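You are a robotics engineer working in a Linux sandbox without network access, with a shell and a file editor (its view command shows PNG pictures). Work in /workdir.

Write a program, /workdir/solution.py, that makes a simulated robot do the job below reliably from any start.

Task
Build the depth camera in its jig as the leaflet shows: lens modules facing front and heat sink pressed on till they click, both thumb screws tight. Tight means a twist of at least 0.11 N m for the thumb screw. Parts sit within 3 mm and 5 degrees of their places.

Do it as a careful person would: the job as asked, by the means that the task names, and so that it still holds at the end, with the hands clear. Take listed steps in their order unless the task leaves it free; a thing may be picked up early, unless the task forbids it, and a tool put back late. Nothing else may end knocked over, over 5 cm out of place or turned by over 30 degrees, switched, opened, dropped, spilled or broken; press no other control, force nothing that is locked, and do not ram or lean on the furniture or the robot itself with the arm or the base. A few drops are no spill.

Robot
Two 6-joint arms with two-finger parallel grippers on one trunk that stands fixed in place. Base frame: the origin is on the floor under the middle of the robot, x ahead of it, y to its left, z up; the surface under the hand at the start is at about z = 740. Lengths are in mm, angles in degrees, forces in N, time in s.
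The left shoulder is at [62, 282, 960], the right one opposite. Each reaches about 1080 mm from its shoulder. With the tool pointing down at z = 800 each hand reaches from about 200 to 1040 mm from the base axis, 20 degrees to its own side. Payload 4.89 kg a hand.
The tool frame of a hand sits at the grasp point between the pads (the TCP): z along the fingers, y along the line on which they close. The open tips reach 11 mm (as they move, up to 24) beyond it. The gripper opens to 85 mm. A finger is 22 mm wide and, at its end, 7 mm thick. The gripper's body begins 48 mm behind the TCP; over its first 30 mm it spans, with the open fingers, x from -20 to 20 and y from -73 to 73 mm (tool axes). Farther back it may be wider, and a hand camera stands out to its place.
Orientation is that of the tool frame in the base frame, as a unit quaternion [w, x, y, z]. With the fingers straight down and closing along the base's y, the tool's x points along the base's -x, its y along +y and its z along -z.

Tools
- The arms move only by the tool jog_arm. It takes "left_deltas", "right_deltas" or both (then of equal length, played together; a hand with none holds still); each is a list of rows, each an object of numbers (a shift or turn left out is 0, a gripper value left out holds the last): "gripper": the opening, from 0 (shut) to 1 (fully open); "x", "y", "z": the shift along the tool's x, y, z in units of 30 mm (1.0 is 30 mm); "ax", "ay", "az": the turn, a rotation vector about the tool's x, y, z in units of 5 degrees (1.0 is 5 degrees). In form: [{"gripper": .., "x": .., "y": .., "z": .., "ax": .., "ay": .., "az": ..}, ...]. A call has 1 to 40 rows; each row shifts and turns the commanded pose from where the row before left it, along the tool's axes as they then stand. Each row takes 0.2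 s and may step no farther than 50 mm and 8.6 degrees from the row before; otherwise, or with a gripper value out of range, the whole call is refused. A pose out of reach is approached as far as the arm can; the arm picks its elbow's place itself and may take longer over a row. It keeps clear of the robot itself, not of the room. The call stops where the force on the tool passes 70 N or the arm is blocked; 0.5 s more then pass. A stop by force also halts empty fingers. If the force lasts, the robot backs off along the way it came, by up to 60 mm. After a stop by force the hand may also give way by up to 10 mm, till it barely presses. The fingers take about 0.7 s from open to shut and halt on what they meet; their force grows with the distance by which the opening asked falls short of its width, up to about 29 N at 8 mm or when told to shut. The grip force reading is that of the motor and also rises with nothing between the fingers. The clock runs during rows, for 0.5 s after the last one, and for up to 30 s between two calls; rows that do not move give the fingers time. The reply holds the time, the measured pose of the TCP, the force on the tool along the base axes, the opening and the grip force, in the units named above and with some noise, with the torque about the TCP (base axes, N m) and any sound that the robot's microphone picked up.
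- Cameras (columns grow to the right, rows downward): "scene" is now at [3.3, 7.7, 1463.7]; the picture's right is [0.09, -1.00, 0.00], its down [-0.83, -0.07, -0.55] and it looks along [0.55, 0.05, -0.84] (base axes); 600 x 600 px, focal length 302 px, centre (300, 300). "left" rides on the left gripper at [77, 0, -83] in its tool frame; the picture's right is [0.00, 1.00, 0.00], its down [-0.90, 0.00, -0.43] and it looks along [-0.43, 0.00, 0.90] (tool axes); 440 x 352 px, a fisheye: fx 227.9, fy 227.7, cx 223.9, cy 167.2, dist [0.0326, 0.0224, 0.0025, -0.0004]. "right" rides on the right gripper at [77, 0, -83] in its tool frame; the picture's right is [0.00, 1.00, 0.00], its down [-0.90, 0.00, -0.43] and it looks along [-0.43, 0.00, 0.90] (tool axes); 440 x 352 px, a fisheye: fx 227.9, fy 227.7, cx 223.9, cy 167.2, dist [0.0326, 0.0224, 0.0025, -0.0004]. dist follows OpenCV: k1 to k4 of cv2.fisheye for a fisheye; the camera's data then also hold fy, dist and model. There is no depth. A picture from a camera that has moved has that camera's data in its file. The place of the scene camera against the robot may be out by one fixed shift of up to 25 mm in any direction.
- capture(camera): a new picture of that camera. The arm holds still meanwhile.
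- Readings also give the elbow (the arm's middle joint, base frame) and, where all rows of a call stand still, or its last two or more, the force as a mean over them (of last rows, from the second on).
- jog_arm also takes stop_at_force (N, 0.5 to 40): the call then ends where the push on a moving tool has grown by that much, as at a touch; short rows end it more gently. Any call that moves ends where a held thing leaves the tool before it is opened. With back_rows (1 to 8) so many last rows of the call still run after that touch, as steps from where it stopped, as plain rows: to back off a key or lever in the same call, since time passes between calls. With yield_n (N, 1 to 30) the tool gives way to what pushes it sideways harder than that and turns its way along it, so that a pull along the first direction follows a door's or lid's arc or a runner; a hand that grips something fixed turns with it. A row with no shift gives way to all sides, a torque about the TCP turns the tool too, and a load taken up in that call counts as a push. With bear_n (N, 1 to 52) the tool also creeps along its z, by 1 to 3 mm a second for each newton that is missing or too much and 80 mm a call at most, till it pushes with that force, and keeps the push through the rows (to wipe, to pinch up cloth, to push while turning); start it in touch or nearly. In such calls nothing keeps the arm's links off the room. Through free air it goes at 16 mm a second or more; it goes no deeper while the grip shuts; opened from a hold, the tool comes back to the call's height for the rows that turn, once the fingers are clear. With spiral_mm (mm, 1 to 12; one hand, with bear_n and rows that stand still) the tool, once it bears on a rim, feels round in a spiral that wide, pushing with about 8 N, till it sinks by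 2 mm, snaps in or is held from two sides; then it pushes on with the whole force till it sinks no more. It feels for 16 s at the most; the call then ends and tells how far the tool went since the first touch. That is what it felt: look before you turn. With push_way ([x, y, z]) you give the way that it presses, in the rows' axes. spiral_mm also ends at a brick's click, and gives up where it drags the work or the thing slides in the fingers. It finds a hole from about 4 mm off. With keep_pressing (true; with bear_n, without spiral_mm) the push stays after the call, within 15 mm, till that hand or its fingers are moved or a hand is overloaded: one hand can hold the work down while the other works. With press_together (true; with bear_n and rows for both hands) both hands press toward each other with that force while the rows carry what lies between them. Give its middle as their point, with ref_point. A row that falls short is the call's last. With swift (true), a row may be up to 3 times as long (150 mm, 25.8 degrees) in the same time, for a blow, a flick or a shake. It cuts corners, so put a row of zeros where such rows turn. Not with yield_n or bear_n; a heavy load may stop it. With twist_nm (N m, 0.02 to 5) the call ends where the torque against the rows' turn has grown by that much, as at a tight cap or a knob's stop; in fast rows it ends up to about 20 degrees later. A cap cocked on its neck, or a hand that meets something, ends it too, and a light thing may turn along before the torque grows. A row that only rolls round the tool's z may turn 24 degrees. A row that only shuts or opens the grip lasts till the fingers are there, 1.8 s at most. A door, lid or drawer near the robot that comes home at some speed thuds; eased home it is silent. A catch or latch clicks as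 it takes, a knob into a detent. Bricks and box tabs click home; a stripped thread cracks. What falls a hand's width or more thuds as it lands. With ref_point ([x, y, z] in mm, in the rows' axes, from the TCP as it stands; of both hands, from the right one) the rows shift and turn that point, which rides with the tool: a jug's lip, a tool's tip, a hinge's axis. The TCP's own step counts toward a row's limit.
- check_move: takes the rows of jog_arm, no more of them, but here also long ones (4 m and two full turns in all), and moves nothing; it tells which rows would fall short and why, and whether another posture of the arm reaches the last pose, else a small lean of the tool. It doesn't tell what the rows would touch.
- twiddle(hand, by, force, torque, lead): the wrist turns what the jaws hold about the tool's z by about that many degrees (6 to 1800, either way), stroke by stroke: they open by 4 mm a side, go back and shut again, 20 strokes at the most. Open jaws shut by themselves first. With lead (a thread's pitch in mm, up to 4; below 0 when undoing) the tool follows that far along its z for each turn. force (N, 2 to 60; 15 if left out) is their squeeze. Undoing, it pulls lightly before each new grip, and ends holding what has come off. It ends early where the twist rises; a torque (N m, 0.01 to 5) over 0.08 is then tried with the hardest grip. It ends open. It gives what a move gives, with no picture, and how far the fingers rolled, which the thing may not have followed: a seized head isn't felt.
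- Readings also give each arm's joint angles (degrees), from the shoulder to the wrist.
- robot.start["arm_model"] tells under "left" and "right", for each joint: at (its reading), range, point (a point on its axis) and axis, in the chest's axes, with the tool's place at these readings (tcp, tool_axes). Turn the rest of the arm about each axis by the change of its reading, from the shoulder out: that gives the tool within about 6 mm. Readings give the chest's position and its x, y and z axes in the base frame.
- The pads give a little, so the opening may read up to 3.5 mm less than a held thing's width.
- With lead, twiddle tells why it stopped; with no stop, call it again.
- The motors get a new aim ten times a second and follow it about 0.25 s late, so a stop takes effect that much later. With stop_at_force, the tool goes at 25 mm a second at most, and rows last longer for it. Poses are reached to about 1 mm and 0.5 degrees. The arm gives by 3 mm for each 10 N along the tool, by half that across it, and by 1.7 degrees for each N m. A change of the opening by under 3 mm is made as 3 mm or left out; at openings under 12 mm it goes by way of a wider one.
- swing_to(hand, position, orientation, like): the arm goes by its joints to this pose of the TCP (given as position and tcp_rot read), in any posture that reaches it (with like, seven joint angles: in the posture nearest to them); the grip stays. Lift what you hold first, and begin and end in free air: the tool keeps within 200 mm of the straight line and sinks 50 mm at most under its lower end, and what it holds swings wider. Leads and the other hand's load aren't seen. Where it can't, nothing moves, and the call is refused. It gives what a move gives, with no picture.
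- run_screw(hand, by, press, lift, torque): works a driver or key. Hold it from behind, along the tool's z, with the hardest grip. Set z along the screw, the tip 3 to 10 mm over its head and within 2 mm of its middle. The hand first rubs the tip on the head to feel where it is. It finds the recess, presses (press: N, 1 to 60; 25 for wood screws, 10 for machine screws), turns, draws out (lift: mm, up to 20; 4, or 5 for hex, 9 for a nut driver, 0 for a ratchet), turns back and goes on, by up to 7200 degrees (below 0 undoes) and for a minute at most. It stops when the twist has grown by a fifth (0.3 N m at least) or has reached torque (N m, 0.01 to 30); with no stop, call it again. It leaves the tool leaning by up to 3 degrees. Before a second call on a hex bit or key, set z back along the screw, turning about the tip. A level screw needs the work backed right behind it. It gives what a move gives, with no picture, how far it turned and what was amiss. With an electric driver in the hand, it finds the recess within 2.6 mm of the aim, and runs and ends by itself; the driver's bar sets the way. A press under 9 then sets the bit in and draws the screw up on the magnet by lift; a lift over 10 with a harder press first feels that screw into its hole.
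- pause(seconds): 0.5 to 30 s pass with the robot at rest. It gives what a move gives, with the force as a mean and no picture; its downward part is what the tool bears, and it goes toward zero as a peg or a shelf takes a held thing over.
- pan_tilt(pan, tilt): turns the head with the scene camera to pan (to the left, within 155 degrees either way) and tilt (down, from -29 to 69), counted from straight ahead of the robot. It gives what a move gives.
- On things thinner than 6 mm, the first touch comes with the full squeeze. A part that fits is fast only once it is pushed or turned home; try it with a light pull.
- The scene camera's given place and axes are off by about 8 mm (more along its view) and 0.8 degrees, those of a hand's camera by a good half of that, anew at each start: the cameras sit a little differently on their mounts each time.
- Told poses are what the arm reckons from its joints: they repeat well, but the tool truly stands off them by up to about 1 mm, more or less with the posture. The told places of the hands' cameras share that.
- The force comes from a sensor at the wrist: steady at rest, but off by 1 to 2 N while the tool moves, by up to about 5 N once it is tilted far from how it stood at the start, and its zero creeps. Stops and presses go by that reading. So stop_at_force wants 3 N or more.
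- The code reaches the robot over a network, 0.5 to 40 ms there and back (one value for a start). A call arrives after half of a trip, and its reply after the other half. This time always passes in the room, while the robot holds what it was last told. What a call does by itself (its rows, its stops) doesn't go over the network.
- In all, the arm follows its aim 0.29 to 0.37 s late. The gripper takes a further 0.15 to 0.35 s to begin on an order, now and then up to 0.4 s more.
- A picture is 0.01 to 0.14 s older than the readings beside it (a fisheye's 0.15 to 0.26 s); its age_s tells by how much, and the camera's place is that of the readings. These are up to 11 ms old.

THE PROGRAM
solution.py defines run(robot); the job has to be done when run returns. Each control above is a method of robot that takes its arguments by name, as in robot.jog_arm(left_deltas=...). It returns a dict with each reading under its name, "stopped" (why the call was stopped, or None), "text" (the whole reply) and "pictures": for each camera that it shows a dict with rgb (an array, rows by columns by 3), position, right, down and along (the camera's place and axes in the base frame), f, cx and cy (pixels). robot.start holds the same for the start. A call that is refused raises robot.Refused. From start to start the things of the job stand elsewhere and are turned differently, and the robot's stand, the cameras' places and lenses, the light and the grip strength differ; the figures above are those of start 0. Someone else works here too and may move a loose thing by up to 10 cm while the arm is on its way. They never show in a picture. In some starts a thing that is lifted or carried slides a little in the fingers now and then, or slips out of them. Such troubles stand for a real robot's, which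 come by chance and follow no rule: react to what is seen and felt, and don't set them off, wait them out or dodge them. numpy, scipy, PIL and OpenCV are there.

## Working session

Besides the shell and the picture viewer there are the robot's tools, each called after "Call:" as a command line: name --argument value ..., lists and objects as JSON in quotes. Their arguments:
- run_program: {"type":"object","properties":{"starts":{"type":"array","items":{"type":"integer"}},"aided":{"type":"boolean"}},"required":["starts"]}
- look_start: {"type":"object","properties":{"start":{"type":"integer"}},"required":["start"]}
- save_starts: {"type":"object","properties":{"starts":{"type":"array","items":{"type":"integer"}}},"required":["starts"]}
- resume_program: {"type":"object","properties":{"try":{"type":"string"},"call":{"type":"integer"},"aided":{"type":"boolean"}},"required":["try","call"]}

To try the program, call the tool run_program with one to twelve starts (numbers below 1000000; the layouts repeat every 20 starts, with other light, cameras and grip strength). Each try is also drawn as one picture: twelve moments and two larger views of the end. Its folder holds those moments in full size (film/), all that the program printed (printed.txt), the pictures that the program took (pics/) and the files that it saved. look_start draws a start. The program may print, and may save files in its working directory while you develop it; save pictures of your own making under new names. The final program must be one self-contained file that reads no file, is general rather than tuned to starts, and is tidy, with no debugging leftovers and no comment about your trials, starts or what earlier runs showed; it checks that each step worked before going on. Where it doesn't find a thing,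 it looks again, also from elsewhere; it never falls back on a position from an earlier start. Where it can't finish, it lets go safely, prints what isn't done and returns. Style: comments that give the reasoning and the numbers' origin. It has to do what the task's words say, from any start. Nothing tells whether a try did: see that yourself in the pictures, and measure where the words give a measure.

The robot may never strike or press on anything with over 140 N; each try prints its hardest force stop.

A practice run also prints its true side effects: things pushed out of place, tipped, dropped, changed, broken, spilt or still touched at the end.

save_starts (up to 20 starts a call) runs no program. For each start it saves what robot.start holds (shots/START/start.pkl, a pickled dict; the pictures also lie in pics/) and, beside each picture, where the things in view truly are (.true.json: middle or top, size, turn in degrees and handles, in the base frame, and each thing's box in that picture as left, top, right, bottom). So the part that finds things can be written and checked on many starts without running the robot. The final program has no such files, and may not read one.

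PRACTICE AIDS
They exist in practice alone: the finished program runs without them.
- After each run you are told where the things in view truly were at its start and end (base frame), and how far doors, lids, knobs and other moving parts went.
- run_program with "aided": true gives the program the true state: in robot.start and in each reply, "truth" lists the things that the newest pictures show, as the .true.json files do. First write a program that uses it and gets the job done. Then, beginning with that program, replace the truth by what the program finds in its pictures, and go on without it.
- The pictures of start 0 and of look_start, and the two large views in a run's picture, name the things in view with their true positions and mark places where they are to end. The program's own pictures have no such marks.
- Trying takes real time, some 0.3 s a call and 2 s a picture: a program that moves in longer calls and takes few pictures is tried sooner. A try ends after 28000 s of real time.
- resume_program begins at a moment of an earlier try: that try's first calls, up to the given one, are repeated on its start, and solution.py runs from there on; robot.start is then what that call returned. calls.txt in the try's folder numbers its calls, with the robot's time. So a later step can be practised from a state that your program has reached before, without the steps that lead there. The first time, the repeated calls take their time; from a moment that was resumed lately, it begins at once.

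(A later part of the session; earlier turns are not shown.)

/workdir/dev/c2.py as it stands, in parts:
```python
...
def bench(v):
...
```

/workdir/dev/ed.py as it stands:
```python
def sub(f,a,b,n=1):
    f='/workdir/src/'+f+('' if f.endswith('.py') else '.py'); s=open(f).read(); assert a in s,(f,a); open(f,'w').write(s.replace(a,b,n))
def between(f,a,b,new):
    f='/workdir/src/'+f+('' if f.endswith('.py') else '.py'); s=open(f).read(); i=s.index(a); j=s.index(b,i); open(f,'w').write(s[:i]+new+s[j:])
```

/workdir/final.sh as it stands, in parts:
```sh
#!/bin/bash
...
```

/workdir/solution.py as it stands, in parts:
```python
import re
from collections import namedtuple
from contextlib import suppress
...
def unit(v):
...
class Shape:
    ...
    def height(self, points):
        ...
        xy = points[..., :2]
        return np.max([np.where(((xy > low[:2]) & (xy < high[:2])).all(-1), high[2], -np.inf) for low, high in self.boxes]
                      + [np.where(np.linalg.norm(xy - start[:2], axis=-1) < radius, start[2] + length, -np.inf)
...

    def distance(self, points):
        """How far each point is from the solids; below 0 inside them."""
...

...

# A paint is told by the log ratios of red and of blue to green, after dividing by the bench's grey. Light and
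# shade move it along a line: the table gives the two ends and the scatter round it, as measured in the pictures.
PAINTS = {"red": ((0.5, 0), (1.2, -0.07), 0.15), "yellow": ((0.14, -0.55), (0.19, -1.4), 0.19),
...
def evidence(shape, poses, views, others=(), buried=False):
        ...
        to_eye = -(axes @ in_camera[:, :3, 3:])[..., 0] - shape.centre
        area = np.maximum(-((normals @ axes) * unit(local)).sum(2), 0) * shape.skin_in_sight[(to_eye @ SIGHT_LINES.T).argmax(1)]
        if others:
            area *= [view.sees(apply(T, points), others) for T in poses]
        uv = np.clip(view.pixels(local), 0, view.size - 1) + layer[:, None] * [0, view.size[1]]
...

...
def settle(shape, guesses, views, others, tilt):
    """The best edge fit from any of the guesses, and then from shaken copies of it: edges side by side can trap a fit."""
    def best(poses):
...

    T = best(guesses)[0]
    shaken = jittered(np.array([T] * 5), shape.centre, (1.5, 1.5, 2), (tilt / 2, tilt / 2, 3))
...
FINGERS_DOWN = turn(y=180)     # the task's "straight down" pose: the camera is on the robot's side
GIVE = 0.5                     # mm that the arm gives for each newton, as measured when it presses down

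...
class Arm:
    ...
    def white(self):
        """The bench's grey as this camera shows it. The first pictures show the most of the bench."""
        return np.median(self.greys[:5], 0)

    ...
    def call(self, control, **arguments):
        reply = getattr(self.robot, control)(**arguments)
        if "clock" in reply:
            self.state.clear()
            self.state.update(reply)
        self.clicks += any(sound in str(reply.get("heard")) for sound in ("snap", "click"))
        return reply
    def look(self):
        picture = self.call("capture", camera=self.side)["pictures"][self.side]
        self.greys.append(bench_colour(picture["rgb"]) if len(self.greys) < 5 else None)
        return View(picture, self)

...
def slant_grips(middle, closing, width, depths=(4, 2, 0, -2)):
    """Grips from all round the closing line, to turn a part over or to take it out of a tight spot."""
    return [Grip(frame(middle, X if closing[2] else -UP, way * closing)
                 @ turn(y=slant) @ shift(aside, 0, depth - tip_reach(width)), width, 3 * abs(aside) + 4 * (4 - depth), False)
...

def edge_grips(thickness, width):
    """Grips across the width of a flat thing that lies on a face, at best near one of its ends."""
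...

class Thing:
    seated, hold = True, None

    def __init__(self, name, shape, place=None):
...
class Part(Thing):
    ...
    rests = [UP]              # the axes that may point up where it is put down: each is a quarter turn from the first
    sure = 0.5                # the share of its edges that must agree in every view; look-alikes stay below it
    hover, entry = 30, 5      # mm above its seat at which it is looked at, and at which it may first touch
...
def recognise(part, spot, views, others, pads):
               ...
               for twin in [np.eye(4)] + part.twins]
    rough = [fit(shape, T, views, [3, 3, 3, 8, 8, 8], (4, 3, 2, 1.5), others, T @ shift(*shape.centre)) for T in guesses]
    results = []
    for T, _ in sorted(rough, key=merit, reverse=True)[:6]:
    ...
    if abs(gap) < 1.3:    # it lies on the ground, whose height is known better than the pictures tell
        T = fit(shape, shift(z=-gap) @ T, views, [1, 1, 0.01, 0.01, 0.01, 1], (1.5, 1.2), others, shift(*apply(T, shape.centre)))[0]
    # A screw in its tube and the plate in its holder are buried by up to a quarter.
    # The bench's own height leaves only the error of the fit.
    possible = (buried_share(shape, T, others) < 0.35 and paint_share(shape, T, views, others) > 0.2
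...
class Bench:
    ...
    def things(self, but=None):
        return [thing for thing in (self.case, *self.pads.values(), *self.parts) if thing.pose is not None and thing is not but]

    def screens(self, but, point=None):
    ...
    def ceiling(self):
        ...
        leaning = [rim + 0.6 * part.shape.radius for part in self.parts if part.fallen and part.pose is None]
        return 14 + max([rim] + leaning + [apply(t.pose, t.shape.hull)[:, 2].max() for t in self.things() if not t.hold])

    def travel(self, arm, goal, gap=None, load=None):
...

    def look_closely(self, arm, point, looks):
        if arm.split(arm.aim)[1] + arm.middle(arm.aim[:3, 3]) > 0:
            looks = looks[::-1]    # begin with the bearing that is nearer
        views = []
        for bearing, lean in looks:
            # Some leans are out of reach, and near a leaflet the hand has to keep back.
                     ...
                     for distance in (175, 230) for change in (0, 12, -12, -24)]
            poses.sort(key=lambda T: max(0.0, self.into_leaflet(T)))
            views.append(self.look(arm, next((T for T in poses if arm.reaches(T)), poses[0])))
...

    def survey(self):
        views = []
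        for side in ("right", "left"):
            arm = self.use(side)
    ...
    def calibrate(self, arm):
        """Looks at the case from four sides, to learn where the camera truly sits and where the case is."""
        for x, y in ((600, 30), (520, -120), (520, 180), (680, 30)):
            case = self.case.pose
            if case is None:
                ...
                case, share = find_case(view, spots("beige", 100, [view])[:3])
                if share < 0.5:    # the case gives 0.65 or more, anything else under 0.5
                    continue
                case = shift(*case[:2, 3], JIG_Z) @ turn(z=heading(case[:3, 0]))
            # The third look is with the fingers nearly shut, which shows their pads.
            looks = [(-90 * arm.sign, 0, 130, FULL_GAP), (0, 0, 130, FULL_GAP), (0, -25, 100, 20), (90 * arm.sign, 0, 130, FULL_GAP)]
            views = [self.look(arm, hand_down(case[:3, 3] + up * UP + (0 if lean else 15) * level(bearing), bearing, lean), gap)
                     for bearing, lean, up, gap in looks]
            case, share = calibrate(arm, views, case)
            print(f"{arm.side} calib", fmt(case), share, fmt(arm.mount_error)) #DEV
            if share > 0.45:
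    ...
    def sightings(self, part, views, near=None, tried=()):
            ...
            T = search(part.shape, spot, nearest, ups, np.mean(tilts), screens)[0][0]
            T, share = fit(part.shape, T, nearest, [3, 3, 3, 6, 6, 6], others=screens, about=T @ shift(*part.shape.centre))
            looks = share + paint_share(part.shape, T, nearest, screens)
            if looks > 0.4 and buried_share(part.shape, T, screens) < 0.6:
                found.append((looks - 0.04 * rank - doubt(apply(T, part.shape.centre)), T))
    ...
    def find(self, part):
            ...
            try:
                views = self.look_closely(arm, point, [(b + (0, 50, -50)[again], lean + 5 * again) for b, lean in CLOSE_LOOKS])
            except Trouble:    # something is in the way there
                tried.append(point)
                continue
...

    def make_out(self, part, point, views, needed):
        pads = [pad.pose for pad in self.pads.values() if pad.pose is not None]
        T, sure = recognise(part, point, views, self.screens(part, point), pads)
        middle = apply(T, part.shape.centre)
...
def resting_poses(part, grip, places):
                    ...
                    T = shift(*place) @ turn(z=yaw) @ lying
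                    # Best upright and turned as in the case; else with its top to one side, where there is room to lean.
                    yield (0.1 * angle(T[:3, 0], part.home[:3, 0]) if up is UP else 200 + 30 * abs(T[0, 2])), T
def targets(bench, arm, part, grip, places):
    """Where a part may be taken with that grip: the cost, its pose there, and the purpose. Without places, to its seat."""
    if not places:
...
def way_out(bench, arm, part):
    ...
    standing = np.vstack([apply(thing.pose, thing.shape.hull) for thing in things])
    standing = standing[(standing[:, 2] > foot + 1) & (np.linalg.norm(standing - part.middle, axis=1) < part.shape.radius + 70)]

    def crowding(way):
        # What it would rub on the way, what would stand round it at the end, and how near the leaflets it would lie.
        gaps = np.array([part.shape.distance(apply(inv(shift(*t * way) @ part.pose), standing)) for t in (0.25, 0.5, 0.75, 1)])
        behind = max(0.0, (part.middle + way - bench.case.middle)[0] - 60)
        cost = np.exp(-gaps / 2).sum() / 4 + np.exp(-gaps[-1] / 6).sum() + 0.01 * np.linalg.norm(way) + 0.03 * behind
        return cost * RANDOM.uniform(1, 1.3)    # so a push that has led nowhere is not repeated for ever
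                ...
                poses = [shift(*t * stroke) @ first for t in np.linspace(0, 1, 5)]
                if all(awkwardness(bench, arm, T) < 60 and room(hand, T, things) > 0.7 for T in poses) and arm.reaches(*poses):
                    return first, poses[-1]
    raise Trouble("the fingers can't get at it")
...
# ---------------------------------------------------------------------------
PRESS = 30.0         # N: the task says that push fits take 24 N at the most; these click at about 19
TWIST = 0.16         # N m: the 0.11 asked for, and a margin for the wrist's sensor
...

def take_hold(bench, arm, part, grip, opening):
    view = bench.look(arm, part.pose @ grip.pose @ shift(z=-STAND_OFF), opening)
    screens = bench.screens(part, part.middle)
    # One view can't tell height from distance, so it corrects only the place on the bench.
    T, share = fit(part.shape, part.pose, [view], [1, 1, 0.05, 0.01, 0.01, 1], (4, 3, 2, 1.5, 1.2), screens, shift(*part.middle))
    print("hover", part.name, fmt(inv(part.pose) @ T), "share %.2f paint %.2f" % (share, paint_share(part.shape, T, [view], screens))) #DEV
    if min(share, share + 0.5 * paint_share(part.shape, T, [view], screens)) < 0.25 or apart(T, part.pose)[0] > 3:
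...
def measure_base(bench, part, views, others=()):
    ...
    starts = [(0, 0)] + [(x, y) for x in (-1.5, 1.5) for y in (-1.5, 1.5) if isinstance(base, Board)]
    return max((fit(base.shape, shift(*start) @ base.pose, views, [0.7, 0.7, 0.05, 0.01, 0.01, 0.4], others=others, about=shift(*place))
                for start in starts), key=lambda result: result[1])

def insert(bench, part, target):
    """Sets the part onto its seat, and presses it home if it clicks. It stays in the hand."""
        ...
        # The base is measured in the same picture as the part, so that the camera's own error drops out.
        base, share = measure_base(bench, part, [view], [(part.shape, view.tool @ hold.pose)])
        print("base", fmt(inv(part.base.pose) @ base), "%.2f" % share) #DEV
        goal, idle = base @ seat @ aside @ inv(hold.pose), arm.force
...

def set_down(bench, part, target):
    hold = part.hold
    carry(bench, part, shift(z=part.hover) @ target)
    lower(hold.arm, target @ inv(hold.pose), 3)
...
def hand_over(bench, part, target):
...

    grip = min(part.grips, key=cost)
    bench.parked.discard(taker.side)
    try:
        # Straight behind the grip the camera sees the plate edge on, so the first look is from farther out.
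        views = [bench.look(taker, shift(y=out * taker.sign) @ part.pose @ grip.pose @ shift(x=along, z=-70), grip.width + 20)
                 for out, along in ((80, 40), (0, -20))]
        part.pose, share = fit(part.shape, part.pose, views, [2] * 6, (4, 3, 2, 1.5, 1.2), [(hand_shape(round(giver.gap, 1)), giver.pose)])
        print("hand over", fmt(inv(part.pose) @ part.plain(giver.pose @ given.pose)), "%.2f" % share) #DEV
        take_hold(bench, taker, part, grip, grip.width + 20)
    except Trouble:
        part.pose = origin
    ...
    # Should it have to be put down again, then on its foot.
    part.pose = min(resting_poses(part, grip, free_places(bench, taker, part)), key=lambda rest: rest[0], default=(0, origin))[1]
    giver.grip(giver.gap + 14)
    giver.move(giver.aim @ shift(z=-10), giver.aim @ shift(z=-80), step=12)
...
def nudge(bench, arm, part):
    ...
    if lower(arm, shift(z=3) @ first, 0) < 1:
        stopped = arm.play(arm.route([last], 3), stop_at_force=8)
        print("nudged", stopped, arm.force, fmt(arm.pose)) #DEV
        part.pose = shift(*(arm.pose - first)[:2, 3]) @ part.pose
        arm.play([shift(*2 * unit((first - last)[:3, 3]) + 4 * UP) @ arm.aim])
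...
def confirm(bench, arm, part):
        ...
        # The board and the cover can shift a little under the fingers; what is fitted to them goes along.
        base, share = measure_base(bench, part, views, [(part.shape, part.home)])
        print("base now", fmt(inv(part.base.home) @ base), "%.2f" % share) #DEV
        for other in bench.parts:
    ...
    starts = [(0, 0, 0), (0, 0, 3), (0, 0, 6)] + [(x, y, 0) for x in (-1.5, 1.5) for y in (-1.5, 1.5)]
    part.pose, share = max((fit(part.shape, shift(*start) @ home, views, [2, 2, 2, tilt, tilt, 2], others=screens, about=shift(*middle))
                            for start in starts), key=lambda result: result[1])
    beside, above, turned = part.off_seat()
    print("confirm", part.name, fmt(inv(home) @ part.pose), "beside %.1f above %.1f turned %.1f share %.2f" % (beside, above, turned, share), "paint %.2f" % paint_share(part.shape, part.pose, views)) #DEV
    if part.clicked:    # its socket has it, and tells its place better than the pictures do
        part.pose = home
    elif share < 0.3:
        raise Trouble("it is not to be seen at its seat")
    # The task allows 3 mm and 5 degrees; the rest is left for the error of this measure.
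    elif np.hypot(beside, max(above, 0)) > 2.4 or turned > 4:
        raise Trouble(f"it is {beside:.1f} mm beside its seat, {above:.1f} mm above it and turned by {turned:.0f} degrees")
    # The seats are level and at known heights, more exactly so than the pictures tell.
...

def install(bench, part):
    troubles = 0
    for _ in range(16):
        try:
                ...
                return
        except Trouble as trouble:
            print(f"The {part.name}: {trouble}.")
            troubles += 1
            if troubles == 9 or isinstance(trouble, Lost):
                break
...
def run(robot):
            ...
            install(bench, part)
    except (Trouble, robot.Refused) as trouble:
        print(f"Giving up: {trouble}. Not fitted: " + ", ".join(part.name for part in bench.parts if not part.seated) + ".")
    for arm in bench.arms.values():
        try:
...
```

```bash
cd /workdir; cat > /tmp/e1.py <<'EOF'
exec(open('/workdir/dev/ed.py').read())

# ---------------- a_geom
sub('a_geom', 'import re\n', '''"""Builds the depth camera in its jig: circuit board, three lens modules, heat sink, face plate, cover, thumb screws.

Each arm first calibrates its hand camera on the case. Then each part, in the leaflet's order, is measured afresh by
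fitting a model of its edges and colours to pictures from three sides, is turned upright if it lies otherwise, and is
lowered into its seat by touch. A step counts as done only once it is confirmed: by the click of a push fit, by the
twist of a screw, and by measuring the part at its seat. Whatever is moved, slips or falls is looked for and taken anew.
"""
import re
''')

# ---------------- b_shape
between('b_shape', "        return np.max([np.where(((xy > low[:2])", "    def distance(", '''        tops = [np.where(((xy > low[:2]) & (xy < high[:2])).all(-1), high[2], -np.inf) for low, high in self.boxes]
        tops += [np.where(np.linalg.norm(xy - start[:2], axis=-1) < radius, start[2] + length, -np.inf)
                 for start, length, radius, axis, _ in self.rods if axis == 2]
        return np.max(tops, 0)

''')

# ---------------- e_find
sub('e_find', "        area = np.maximum(-((normals @ axes) * unit(local)).sum(2), 0) * shape.skin_in_sight[(to_eye @ SIGHT_LINES.T).argmax(1)]\n",
 "        area = np.maximum(-((normals @ axes) * unit(local)).sum(2), 0)\n        area *= shape.skin_in_sight[(to_eye @ SIGHT_LINES.T).argmax(1)]\n")
between('e_find', '    """The best edge fit from any of the guesses', "    T = best(guesses)[0]", '''    """The best edge fit from the guesses, and then from shaken copies of it: edges side by side can trap a fit."""
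    def best(poses):
        fits = [fit(shape, T, views, [3, 3, 3, tilt, tilt, 6], WIDE_REACH, others, shift(*apply(T, shape.centre)))
                for T in poses]
        return max(fits, key=lambda result: result[1] + 0.5 * paint_share(shape, result[0], views, others))

''')
sub('d_view', "\n# A paint is told by", "WIDE_REACH = (4, 3, 2, 1.5, 1.2)    # pixels to search across an edge, round by round, from a guess that is 3 mm off\n\n# A paint is told by")

# ---------------- f_arm
sub('f_arm', '''        reply = getattr(self.robot, control)(**arguments)
''', '''        try:
            reply = getattr(self.robot, control)(**arguments)
        except self.robot.Refused as refusal:
            raise Trouble(f"{control} was refused: {refusal}") from refusal
''')
sub('f_arm', '''        self.greys.append(bench_colour(picture["rgb"]) if len(self.greys) < 5 else None)
''', '''        if len(self.greys) < 5:    # the first pictures show the most of the bench
            self.greys.append(bench_colour(picture["rgb"]))
''')
sub('f_arm', '''        """The bench's grey as this camera shows it. The first pictures show the most of the bench."""
        return np.median(self.greys[:5], 0)''', '''        """The bench's grey as this camera shows it."""
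        return np.median(self.greys, 0)''')
sub('f_arm', "GIVE = 0.5                     # mm that the arm gives for each newton, as measured when it presses down",
 "GIVE = 0.5                     # mm for each newton of a press: the task's 0.3 of the arm, and that of pads and work")

# ---------------- g_table
between('g_table', "    return [Grip(frame(middle, X if closing[2]", "def edge_grips", '''    start = X if closing[2] else -UP
    return [Grip(frame(middle, start, way * closing) @ turn(y=slant) @ shift(aside, 0, depth - tip_reach(width)),
                 width, 3 * abs(aside) + 4 * (4 - depth), False)
            for way in (1, -1) for slant in range(0, 360, 15) for depth in depths for aside in (0, -2, 2)]


''')
sub('g_table', "    rough = [fit(shape, T, views, [3, 3, 3, 8, 8, 8], (4, 3, 2, 1.5), others, T @ shift(*shape.centre)) for T in guesses]\n",
 "    rough = [fit(shape, T, views, [3, 3, 3, 8, 8, 8], WIDE_REACH[:-1], others, T @ shift(*shape.centre))\n             for T in guesses]\n")
sub('g_table', "        T = fit(shape, shift(z=-gap) @ T, views, [1, 1, 0.01, 0.01, 0.01, 1], (1.5, 1.2), others, shift(*apply(T, shape.centre)))[0]\n",
 "        T = fit(shape, shift(z=-gap) @ T, views, [1, 1, 0.01, 0.01, 0.01, 1], (1.5, 1.2), others,\n                shift(*apply(T, shape.centre)))[0]\n")
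sub('g_table', "# the share of its edges that must agree in every view; look-alikes stay below it", "# the share of its edges that must agree in every view, to tell it from look-alikes")
sub('g_table', '''class Thing:
    seated''', '''class Thing:
    """Something on the bench. Its pose is None for as long as it is not known."""
    seated''')

# ---------------- h_bench
sub('h_bench', "        return [thing for thing in (self.case, *self.pads.values(), *self.parts) if thing.pose is not None and thing is not but]\n",
 "        everything = (self.case, *self.pads.values(), *self.parts)\n        return [thing for thing in everything if thing.pose is not None and thing is not but]\n")
sub('h_bench', "        return 14 + max([rim] + leaning + [apply(t.pose, t.shape.hull)[:, 2].max() for t in self.things() if not t.hold])\n",
 "        tops = [apply(thing.pose, thing.shape.hull)[:, 2].max() for thing in self.things() if not thing.hold]\n        return 14 + max([rim] + leaning + tops)\n")
between('h_bench', "        views = []\n        for bearing, lean in looks:", "            poses.sort(", '''        views, hand = [], hand_shape(FULL_GAP, True).hull
        for bearing, lean in looks:
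            # Some leans are out of reach, and near a leaflet the hand has to keep back.
            poses = [raised(looking_at(point, bearing, lean + change, distance), hand, self.ceiling())
                     for distance in (175, 230) for change in (0, 12, -12, -24)]
''')
between('h_bench', "            # The third look is with the fingers", "            case, share = calibrate(", '''            # The third look is with the fingers nearly shut, which shows their pads.
            looks = [(-90 * arm.sign, 0, 15, 130, FULL_GAP), (0, 0, 15, 130, FULL_GAP), (0, -25, 0, 100, 20),
                     (90 * arm.sign, 0, 15, 130, FULL_GAP)]
            views = [self.look(arm, hand_down(case[:3, 3] + ahead * level(bearing) + up * UP, bearing, lean), gap)
                     for bearing, lean, ahead, up, gap in looks]
''')
sub('h_bench', "# the case gives 0.65 or more, anything else under 0.5", "# half of all its edges don't agree by chance")
sub('h_bench', "        for x, y in ((600, 30), (520, -120), (520, 180), (680, 30)):\n",
 "        for x, y in ((600, 30), (520, -120), (520, 180), (680, 30)):    # the middle of the bench, then round it\n")
sub('h_bench', "            T, share = fit(part.shape, T, nearest, [3, 3, 3, 6, 6, 6], others=screens, about=T @ shift(*part.shape.centre))\n",
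 "            T, share = fit(part.shape, T, nearest, [3, 3, 3, 6, 6, 6], others=screens,\n                           about=T @ shift(*part.shape.centre))\n")
sub('h_bench', '''            try:
                views = self.look_closely(arm, point, [(b + (0, 50, -50)[again], lean + 5 * again) for b, lean in CLOSE_LOOKS])
''', '''            looks = [(bearing + (0, 50, -50)[again], lean + 5 * again) for bearing, lean in CLOSE_LOOKS]
            try:
                views = self.look_closely(arm, point, looks)
''')
sub('h_bench', "    def survey(self):\n", '    def survey(self):\n        """Calibrates both arms, and notes where the pads and, roughly, the parts are."""\n')
sub('h_bench', "    def make_out(self, part, point, views, needed):\n", '    def make_out(self, part, point, views, needed):\n        """Notes the part\'s pose if these close views show it surely enough near that point. Tells if they do."""\n')
sub('h_bench', "    def look_closely(self, arm, point, looks):\n", '    def look_closely(self, arm, point, looks):\n        """Views of the point from each bearing and lean."""\n')

# ---------------- i_plan
sub('i_plan', "# Best upright and turned as in the case; else with its top to one side, where there is room to lean.", "# Best upright and turned as in the case; else with its top to one side, for room to lean.")
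sub('i_plan', '"""Where a part may be taken with that grip: the cost, its pose there, and the purpose. Without places, to its seat."""',
 '"""Where that grip may take a part: the cost, its pose there, and the purpose. Without places, to its seat."""')
sub('i_plan', "    standing = standing[(standing[:, 2] > foot + 1) & (np.linalg.norm(standing - part.middle, axis=1) < part.shape.radius + 70)]\n",
 "    near = np.linalg.norm(standing - part.middle, axis=1) < part.shape.radius + 70\n    standing = standing[near & (standing[:, 2] > foot + 1)]\n")
sub('i_plan', "        gaps = np.array([part.shape.distance(apply(inv(shift(*t * way) @ part.pose), standing)) for t in (0.25, 0.5, 0.75, 1)])\n",
 "        gaps = np.array([part.shape.distance(apply(inv(shift(*t * way) @ part.pose), standing))\n                         for t in (0.25, 0.5, 0.75, 1)])\n")
sub('i_plan', "                if all(awkwardness(bench, arm, T) < 60 and room(hand, T, things) > 0.7 for T in poses) and arm.reaches(*poses):\n",
 "                free = all(awkwardness(bench, arm, T) < 60 and room(hand, T, things) > 0.7 for T in poses)\n                if free and arm.reaches(*poses):\n")

# ---------------- j_job
sub('j_job', "# N: the task says that push fits take 24 N at the most; these click at about 19", "# N: the task's 24 for the stiffest push fit, and a margin for the wrist's sensor")
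sub('j_job', "def take_hold(bench, arm, part, grip, opening):\n", 'def take_hold(bench, arm, part, grip, opening):\n    """Checks from close by that the part is still there, grips it, and checks the width of the grip."""\n')
sub('j_job', "    T, share = fit(part.shape, part.pose, [view], [1, 1, 0.05, 0.01, 0.01, 1], (4, 3, 2, 1.5, 1.2), screens, shift(*part.middle))\n",
 "    T, share = fit(part.shape, part.pose, [view], [1, 1, 0.05, 0.01, 0.01, 1], WIDE_REACH, screens, shift(*part.middle))\n")
between('j_job', "    return max((fit(base.shape, shift(*start)", "def insert(", '''    fits = [fit(base.shape, shift(*start) @ base.pose, views, [0.7, 0.7, 0.05, 0.01, 0.01, 0.4], others=others,
                about=shift(*place)) for start in starts]
    global BASE_SHARE; BASE_SHARE = max(result[1] for result in fits) #DEV
    return max(fits, key=lambda result: result[1])[0]


''')
sub('j_job', "        base, share = measure_base(bench, part, [view]", "        base = measure_base(bench, part, [view]")
sub('j_job', 'print("base", fmt(inv(part.base.pose) @ base), "%.2f" % share)', 'print("base", fmt(inv(part.base.pose) @ base), "%.2f" % BASE_SHARE)')
sub('j_job', "        base, share = measure_base(bench, part, views", "        base = measure_base(bench, part, views")
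sub('j_job', 'print("base now", fmt(inv(part.base.home) @ base), "%.2f" % share)', 'print("base now", fmt(inv(part.base.home) @ base), "%.2f" % BASE_SHARE)')
between('j_job', "        views = [bench.look(taker,", '        print("hand over"', '''        views = [bench.look(taker, shift(y=out * taker.sign) @ part.pose @ grip.pose @ shift(x=along, z=-70), opening)
                 for out, along in ((80, 40), (0, -20))]
        giving_hand = hand_shape(round(giver.gap, 1)), giver.pose
        part.pose, share = fit(part.shape, part.pose, views, [2] * 6, WIDE_REACH, [giving_hand])
''')
sub('j_job', "        take_hold(bench, taker, part, grip, grip.width + 20)\n", '''        if share < 0.3:
            raise Trouble("it is not to be seen in the other hand")
        take_hold(bench, taker, part, grip, opening)
''')
sub('j_job', "    grip = min(part.grips, key=cost)\n", "    grip = min(part.grips, key=cost)\n    opening = grip.width + 20\n")
sub('j_job', "    part.pose = min(resting_poses(part, grip, free_places(bench, taker, part)), key=lambda rest: rest[0], default=(0, origin))[1]\n",
 "    rests = resting_poses(part, grip, free_places(bench, taker, part))\n    part.pose = min(rests, key=lambda rest: rest[0], default=(0, origin))[1]\n")
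sub('j_job', '''        stopped = arm.play(arm.route([last], 3), stop_at_force=8)
        print("nudged", stopped, arm.force, fmt(arm.pose)) #DEV
''', '''        arm.play(arm.route([last], 3), stop_at_force=8)    # a stop only makes the push shorter
        print("nudged", arm.force, fmt(arm.pose)) #DEV
''')
between('j_job', "    part.pose, share = max((fit(part.shape, shift(*start) @ home", "    beside, above, turned = part.off_seat()\n    print(\"confirm\"", '''    fits = [fit(part.shape, shift(*start) @ home, views, [2, 2, 2, tilt, tilt, 2], others=screens, about=shift(*middle))
            for start in starts]
    part.pose, share = max(fits, key=lambda result: result[1])
''')
sub('j_job', 'f"it is {beside:.1f} mm beside its seat, {above:.1f} mm above it and turned by {turned:.0f} degrees"', 'f"it is {beside:.1f} mm beside its seat, {above:.1f} mm above it and {turned:.0f} degrees off"')
sub('j_job', "def set_down(bench, part, target):\n", 'def set_down(bench, part, target):\n    """Lowers the part onto the bench or a pad until it touches. It stays in the hand."""\n')
sub('j_job', "def install(bench, part):\n", 'def install(bench, part):\n    """Fits one part. Turning it over takes up to three attempts, and every slip makes it start again."""\n')
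between('j_job', "    except (Trouble, robot.Refused) as trouble:\n        print(f\"Giving", "    for arm in bench.arms.values():", '''    except Trouble as trouble:
        left_over = ", ".join(part.name for part in bench.parts if not part.seated)
        print(f"Giving up: {trouble}. Not fitted: {left_over}.")
''')
sub('j_job', "except (Trouble, robot.Refused) as trouble:", "except Trouble as trouble:")
EOF
python3 /tmp/e1.py && ./final.sh && awk 'length>120{print FNR": "length": "$0}' solution.py; wc -l solution.py
cat > /tmp/lint.py <<'EOF'
import ast,sys,builtins,collections
src=open('/workdir/solution.py').read(); t=ast.parse(src)
loads=collections.Counter(n.id for n in ast.walk(t) if isinstance(n,ast.Name) and isinstance(n.ctx,ast.Load))
attrs=collections.Counter(n.attr for n in ast.walk(t) if isinstance(n,ast.Attribute) and isinstance(n.ctx,ast.Load))
stores=set(n.id for n in ast.walk(t) if isinstance(n,ast.Name) and not isinstance(n.ctx,ast.Load))|set(a.arg for a in ast.walk(t) if isinstance(a,ast.arg))
defs=set(n.name for n in ast.walk(t) if isinstance(n,(ast.FunctionDef,ast.ClassDef)))|set(h.name for h in ast.walk(t) if isinstance(h,ast.ExceptHandler))
imps=set((a.asname or a.name) for n in ast.walk(t) if isinstance(n,(ast.Import,ast.ImportFrom)) for a in n.names)
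print('undefined',[n for n in loads if n not in stores|defs|imps and not hasattr(builtins,n)])
print('unused defs',[n for n in defs|imps if n and not loads[n] and not attrs[n]])
for n in t.body+[b for c in t.body if isinstance(c,ast.ClassDef) for b in c.body]:
    if isinstance(n,ast.Assign):
        for x in ast.walk(n):
            if isinstance(x,ast.Name) and isinstance(x.ctx,ast.Store) and not loads[x.id] and not attrs[x.id]: print('unused const',x.id)
for x in ast.walk(t):
    if isinstance(x,ast.Attribute) and isinstance(x.ctx,ast.Store) and not attrs[x.attr]: print('unused attr',x.attr,x.lineno)
glob=set(x.id for n in t.body if isinstance(n,ast.Assign) for x in ast.walk(n) if isinstance(x,ast.Name) and isinstance(x.ctx,ast.Store))|set(n.name for n in t.body if isinstance(n,(ast.FunctionDef,ast.ClassDef)))|imps
for f in t.body+[b for c in t.body if isinstance(c,ast.ClassDef) for b in c.body]:
    if isinstance(f,ast.FunctionDef):
        L=set(n.id for n in ast.walk(f) if isinstance(n,ast.Name) and isinstance(n.ctx,ast.Load))
        S=set(n.id for n in ast.walk(f) if isinstance(n,ast.Name) and isinstance(n.ctx,ast.Store))|set(a.arg for a in ast.walk(f) if isinstance(a,ast.arg))|set(n.name for n in ast.walk(f) if isinstance(n,(ast.FunctionDef,ast.ExceptHandler)) and n is not f)
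        u=[s for s in S-L if s and s not in('_','self')]
        if u: print('unused local',f.name,u)
        u=[s for s in L-S-glob if not hasattr(builtins,s)]
        if u: print('unbound',f.name,u)
EOF
python3 /tmp/lint.py; grep -n "print(\|open(\|global \|truth" solution.py
```

```text
2003 solution.py
undefined []
unused defs ['on_plane', 'run']
unused local odds ['T']
1980:                print(f"The {part.name} is fitted.")
1983:            print(f"The {part.name}: {trouble}.")
1998:        print(f"Giving up: {trouble}. Not fitted: {left_over}.")
2003:            print(f"The {arm.side} arm is not parked: {trouble}.")
```

```bash
cd /workdir; python3 - <<'EOF'
exec(open('/workdir/dev/ed.py').read())
between('d_view', "    def on_plane(", "    def sees(", "")
EOF
./final.sh; python3 /tmp/lint.py; cp solution.py final_v1.py; grep -l on_plane dev/* | head
```

```text
undefined []
unused defs ['run']
unused local odds ['T']
grep: dev/H: Is a directory
```

Call:
run_program --starts '[112,113,114,115,116,117,118,119,120,121,122,123]'

```text
start 112: the program ran to its end; ended at 913 s after 369 calls; force stops 0; side effects: none; picture: runs/024_start112/film.png
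truly, at the start (base frame, mm): circuit board middle [773.0, 144.0, 756.0], turned 138.0 degrees; face plate middle [554.0, -214.0, 761.0], turned -86.0 degrees; camera cover middle [688.0, -207.0, 755.0], turned 121.0 degrees; lens module middle [610.0, 168.0, 750.0], turned -22.0 degrees; lens module middle [679.0, 332.0, 754.0], turned -152.0 degrees; lens module middle [649.0, 287.0, 754.0], turned -108.0 degrees; heat sink middle [767.0, 317.0, 754.0], turned -108.0 degrees; thumb screw middle [668.0, -372.0, 749.0], turned -174.0 degrees; thumb screw middle [695.0, -309.0, 763.0], turned 94.0 degrees; parts pad middle [630.0, -238.0, 750.0], turned -86.0 degrees; parts pad middle [708.0, 268.0, 746.0], turned -108.0 degrees; camera case middle [745.0, -20.0, 768.0], turned -90.0 degrees; black plug middle [680.0, 459.0, 746.0], turned -90.0 degrees; treat box lid flap middle [710.0, -439.0, 741.0], turned to 0.0 degrees (shut 90.0, open 0.0); black lead middle [587.0, 505.0, 743.0]; black plug middle [680.0, 551.0, 746.0], turned -90.0 degrees
truly, at the end (base frame, mm): circuit board middle [738.0, -20.0, 766.0], turned -89.0 degrees; face plate middle [689.0, -21.0, 770.0], turned -90.0 degrees; camera cover middle [745.0, -20.0, 793.0], turned -89.0 degrees; lens module middle [707.0, 10.0, 770.0], turned -89.0 degrees; lens module middle [708.0, -20.0, 770.0], turned -89.0 degrees; lens module middle [708.0, -50.0, 770.0], turned -89.0 degrees; heat sink middle [765.0, -19.0, 770.0], turned -89.0 degrees; black lead middle [587.0, 505.0, 743.0]; treat box left lid wing middle [599.0, -537.0, 741.0], turned to 0.0 degrees (shut 90.0, open 0.0); treat box left back ear middle [590.0, -646.0, 741.0], turned to 0.0 degrees (shut 90.0, open 0.0); black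 plug middle [680.0, 459.0, 746.0], turned -90.0 degrees; black plug middle [680.0, 551.0, 746.0], turned -90.0 degrees; green plug middle [680.0, 590.0, 746.0], turned -90.0 degrees; treat box lid flap middle [710.0, -439.0, 741.0], turned to 0.0 degrees (shut 90.0, open 0.0); treat box lid middle [710.0, -540.0, 741.0], turned to 0.0 degrees (shut 90.0, open 0.0); parts pad middle [630.0, -238.0, 750.0], turned -86.0 degrees
truly, parts that move: treat box lid flap turns from 90 (shut) to 0 (open) degrees: 0 at the start, 0 to 0 on the way, 0 at the end; treat box lid turns from 90 (shut) to 0 (open) degrees: 0 at the start, 0 to 0 on the way, 0 at the end; treat box right lid wing turns from 90 (shut) to 0 (open) degrees: 0 at the start, 0 to 0 on the way, 0 at the end; treat box left lid wing turns from 90 (shut) to 0 (open) degrees: 0 at the start, 0 to 0 on the way, 0 at the end; treat box left back ear turns from 90 (shut) to 0 (open) degrees: 0 at the start, 0 to 0 on the way, 0 at the end; treat box back wall turns from 90 (shut) to 0 (open) degrees: -0 at the start, -0 to -0 on the way, -0 at the end; treat box right back ear turns from 90 (shut) to 0 (open) degrees: 0 at the start, 0 to 0 on the way, 0 at the end
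The circuit board is fitted.
The red lens module is fitted.
The yellow lens module is fitted.
The blue lens module is fitted.
The heat sink is fitted.
The face plate is fitted.
The cover is fitted.
The left thumb screw is fitted.
The right thumb screw is fitted.

start 113: the program ran to its end; ended at 879 s after 344 calls; force stops 0; side effects: none; picture: runs/024_start113/film.png
truly, at the start (base frame, mm): circuit board middle [565.0, -60.0, 748.0], turned -157.0 degrees; face plate middle [585.0, -269.0, 761.0], turned -101.0 degrees; camera cover middle [908.0, -418.0, 750.0], turned -34.0 degrees; lens module middle [553.0, 94.0, 754.0], turned 80.0 degrees; lens module middle [604.0, 258.0, 754.0], turned -103.0 degrees; lens module middle [589.0, 194.0, 754.0], turned -103.0 degrees; heat sink middle [704.0, 234.0, 754.0], turned -103.0 degrees; thumb screw middle [637.0, -387.0, 763.0], turned 79.0 degrees; thumb screw middle [672.0, -393.0, 754.0], turned 78.0 degrees; parts pad middle [652.0, -313.0, 750.0], turned -101.0 degrees; parts pad middle [650.0, 180.0, 746.0], turned -103.0 degrees; camera case middle [745.0, -70.0, 768.0], turned -90.0 degrees; treat box lid flap middle [710.0, -489.0, 741.0], turned to 0.0 degrees (shut 90.0, open 0.0); black plug middle [680.0, 409.0, 746.0], turned -90.0 degrees; treat box left lid wing middle [599.0, -587.0, 741.0], turned to 0.0 degrees (shut 90.0, open 0.0)
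truly, at the end (base frame, mm): circuit board middle [737.0, -70.0, 766.0], turned -89.0 degrees; face plate middle [688.0, -71.0, 770.0], turned -90.0 degrees; camera cover middle [745.0, -70.0, 793.0], turned -90.0 degrees; lens module middle [707.0, -40.0, 770.0], turned -90.0 degrees; lens module middle [708.0, -70.0, 770.0], turned -89.0 degrees; lens module middle [708.0, -100.0, 770.0], turned -89.0 degrees; heat sink middle [764.0, -70.0, 770.0], turned -89.0 degrees; thumb screw middle [793.0, -30.0, 792.0], turned -140.0 degrees; thumb screw middle [793.0, -110.0, 792.0], turned 44.0 degrees; black lead middle [587.0, 455.0, 743.0]; treat box left lid wing middle [599.0, -587.0, 741.0], turned to 0.0 degrees (shut 90.0, open 0.0); black plug middle [680.0, 501.0, 746.0], turned -90.0 degrees; green plug middle [680.0, 540.0, 746.0], turned -90.0 degrees; black plug middle [680.0, 409.0, 746.0], turned -90.0 degrees; treat box left back ear middle [590.0, -696.0, 741.0], turned to 0.0 degrees (shut 90.0, open 0.0); parts pad middle [652.0, -313.0, 750.0], turned -101.0 degrees
truly, parts that move: treat box lid flap turns from 90 (shut) to 0 (open) degrees: 0 at the start, 0 to 0 on the way, 0 at the end; treat box left lid wing turns from 90 (shut) to 0 (open) degrees: 0 at the start, 0 to 0 on the way, 0 at the end; treat box lid turns from 90 (shut) to 0 (open) degrees: 0 at the start, 0 to 0 on the way, 0 at the end; treat box right lid wing turns from 90 (shut) to 0 (open) degrees: 0 at the start, 0 to 0 on the way, 0 at the end; treat box left back ear turns from 90 (shut) to 0 (open) degrees: 0 at the start, 0 to 0 on the way, 0 at the end; treat box right back ear turns from 90 (shut) to 0 (open) degrees: 0 at the start, 0 to 0 on the way, 0 at the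 end; treat box back wall turns from 90 (shut) to 0 (open) degrees: -0 at the start, -0 to -0 on the way, -0 at the end
The circuit board is fitted.
The red lens module is fitted.
The yellow lens module is fitted.
The blue lens module is fitted.
The heat sink is fitted.
The face plate is fitted.
The cover is fitted.
The left thumb screw is fitted.
The right thumb screw is fitted.

start 114: the program ran to its end; ended at 843 s after 338 calls; force stops 0; side effects: none; picture: runs/024_start114/film.png
truly, at the start (base frame, mm): circuit board middle [698.0, 243.0, 759.0], turned 70.0 degrees; face plate middle [587.0, -202.0, 761.0], turned -94.0 degrees; camera cover middle [483.0, -32.0, 753.0], turned 56.0 degrees; lens module middle [559.0, 218.0, 754.0], turned -72.0 degrees; lens module middle [512.0, 358.0, 754.0], turned -92.0 degrees; lens module middle [538.0, 280.0, 754.0], turned -72.0 degrees; heat sink middle [616.0, 374.0, 754.0], turned -72.0 degrees; thumb screw middle [654.0, -345.0, 756.0], turned 172.0 degrees; thumb screw middle [724.0, -334.0, 756.0], turned 100.0 degrees; parts pad middle [660.0, -237.0, 750.0], turned -94.0 degrees; camera case middle [645.0, 30.0, 768.0], turned -90.0 degrees; black plug middle [580.0, 509.0, 746.0], turned -90.0 degrees; parts pad middle [598.0, 299.0, 746.0], turned -72.0 degrees; treat box lid flap middle [610.0, -389.0, 741.0], turned to 0.0 degrees (shut 90.0, open 0.0); black plug middle [580.0, 601.0, 746.0], turned -90.0 degrees; camera leaflet middle [905.0, -4.0, 873.0], turned -91.0 degrees
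truly, at the end (base frame, mm): circuit board middle [638.0, 29.0, 766.0], turned -90.0 degrees; face plate middle [589.0, 29.0, 770.0], turned -90.0 degrees; camera cover middle [645.0, 30.0, 793.0], turned -90.0 degrees; lens module middle [608.0, 59.0, 770.0], turned -90.0 degrees; lens module middle [608.0, 29.0, 770.0], turned -90.0 degrees; lens module middle [608.0, -1.0, 770.0], turned -90.0 degrees; heat sink middle [665.0, 29.0, 770.0], turned -91.0 degrees; thumb screw middle [693.0, -10.0, 792.0], turned 0.0 degrees; thumb screw middle [693.0, 70.0, 792.0], turned -53.0 degrees; treat box left lid wing middle [499.0, -487.0, 741.0], turned to 0.0 degrees (shut 90.0, open 0.0); black lead middle [487.0, 555.0, 743.0]; treat box left back ear middle [490.0, -596.0, 741.0], turned to 0.0 degrees (shut 90.0, open 0.0); black plug middle [580.0, 509.0, 746.0], turned -90.0 degrees; treat box lid middle [610.0, -490.0, 741.0], turned to 0.0 degrees (shut 90.0, open 0.0); black plug middle [580.0, 601.0, 746.0], turned -90.0 degrees; treat box lid flap middle [610.0, -389.0, 741.0], turned to 0.0 degrees (shut 90.0, open 0.0)
truly, parts that move: treat box lid flap turns from 90 (shut) to 0 (open) degrees: 0 at the start, 0 to 0 on the way, 0 at the end; treat box lid turns from 90 (shut) to 0 (open) degrees: 0 at the start, 0 to 0 on the way, 0 at the end; treat box right lid wing turns from 90 (shut) to 0 (open) degrees: 0 at the start, 0 to 0 on the way, 0 at the end; treat box left lid wing turns from 90 (shut) to 0 (open) degrees: 0 at the start, 0 to 0 on the way, 0 at the end; treat box left back ear turns from 90 (shut) to 0 (open) degrees: 0 at the start, 0 to 0 on the way, 0 at the end; treat box back wall turns from 90 (shut) to 0 (open) degrees: -0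 at the start, -0 to -0 on the way, -0 at the end; treat box right back ear turns from 90 (shut) to 0 (open) degrees: 0 at the start, 0 to 0 on the way, 0 at the end
The circuit board is fitted.
The red lens module is fitted.
The yellow lens module is fitted.
The blue lens module is fitted.
The heat sink is fitted.
The face plate is fitted.
The cover is fitted.
The left thumb screw is fitted.
The right thumb screw is fitted.

start 115: the program ran to its end; ended at 875 s after 354 calls; force stops 0; side effects: none; picture: runs/024_start115/film.png
truly, at the start (base frame, mm): circuit board middle [580.0, 34.0, 748.0], turned -55.0 degrees; face plate middle [583.0, -269.0, 761.0], turned -65.0 degrees; camera cover middle [652.0, -199.0, 755.0], turned 110.0 degrees; lens module middle [608.0, 166.0, 754.0], turned -46.0 degrees; lens module middle [616.0, 330.0, 754.0], turned 5.0 degrees; lens module middle [617.0, 252.0, 754.0], turned -91.0 degrees; heat sink middle [706.0, 329.0, 754.0], turned -177.0 degrees; thumb screw middle [696.0, -333.0, 763.0], turned 115.0 degrees; thumb screw middle [765.0, -320.0, 756.0], turned 172.0 degrees; parts pad middle [680.0, 252.0, 746.0], turned -91.0 degrees; black plug middle [680.0, 459.0, 746.0], turned -90.0 degrees; black lead middle [587.0, 505.0, 743.0]; parts pad middle [664.0, -265.0, 750.0], turned -65.0 degrees; black plug middle [680.0, 551.0, 746.0], turned -90.0 degrees; green plug middle [680.0, 590.0, 746.0], turned -90.0 degrees; treat box lid flap middle [710.0, -439.0, 741.0], turned to 0.0 degrees (shut 90.0, open 0.0)
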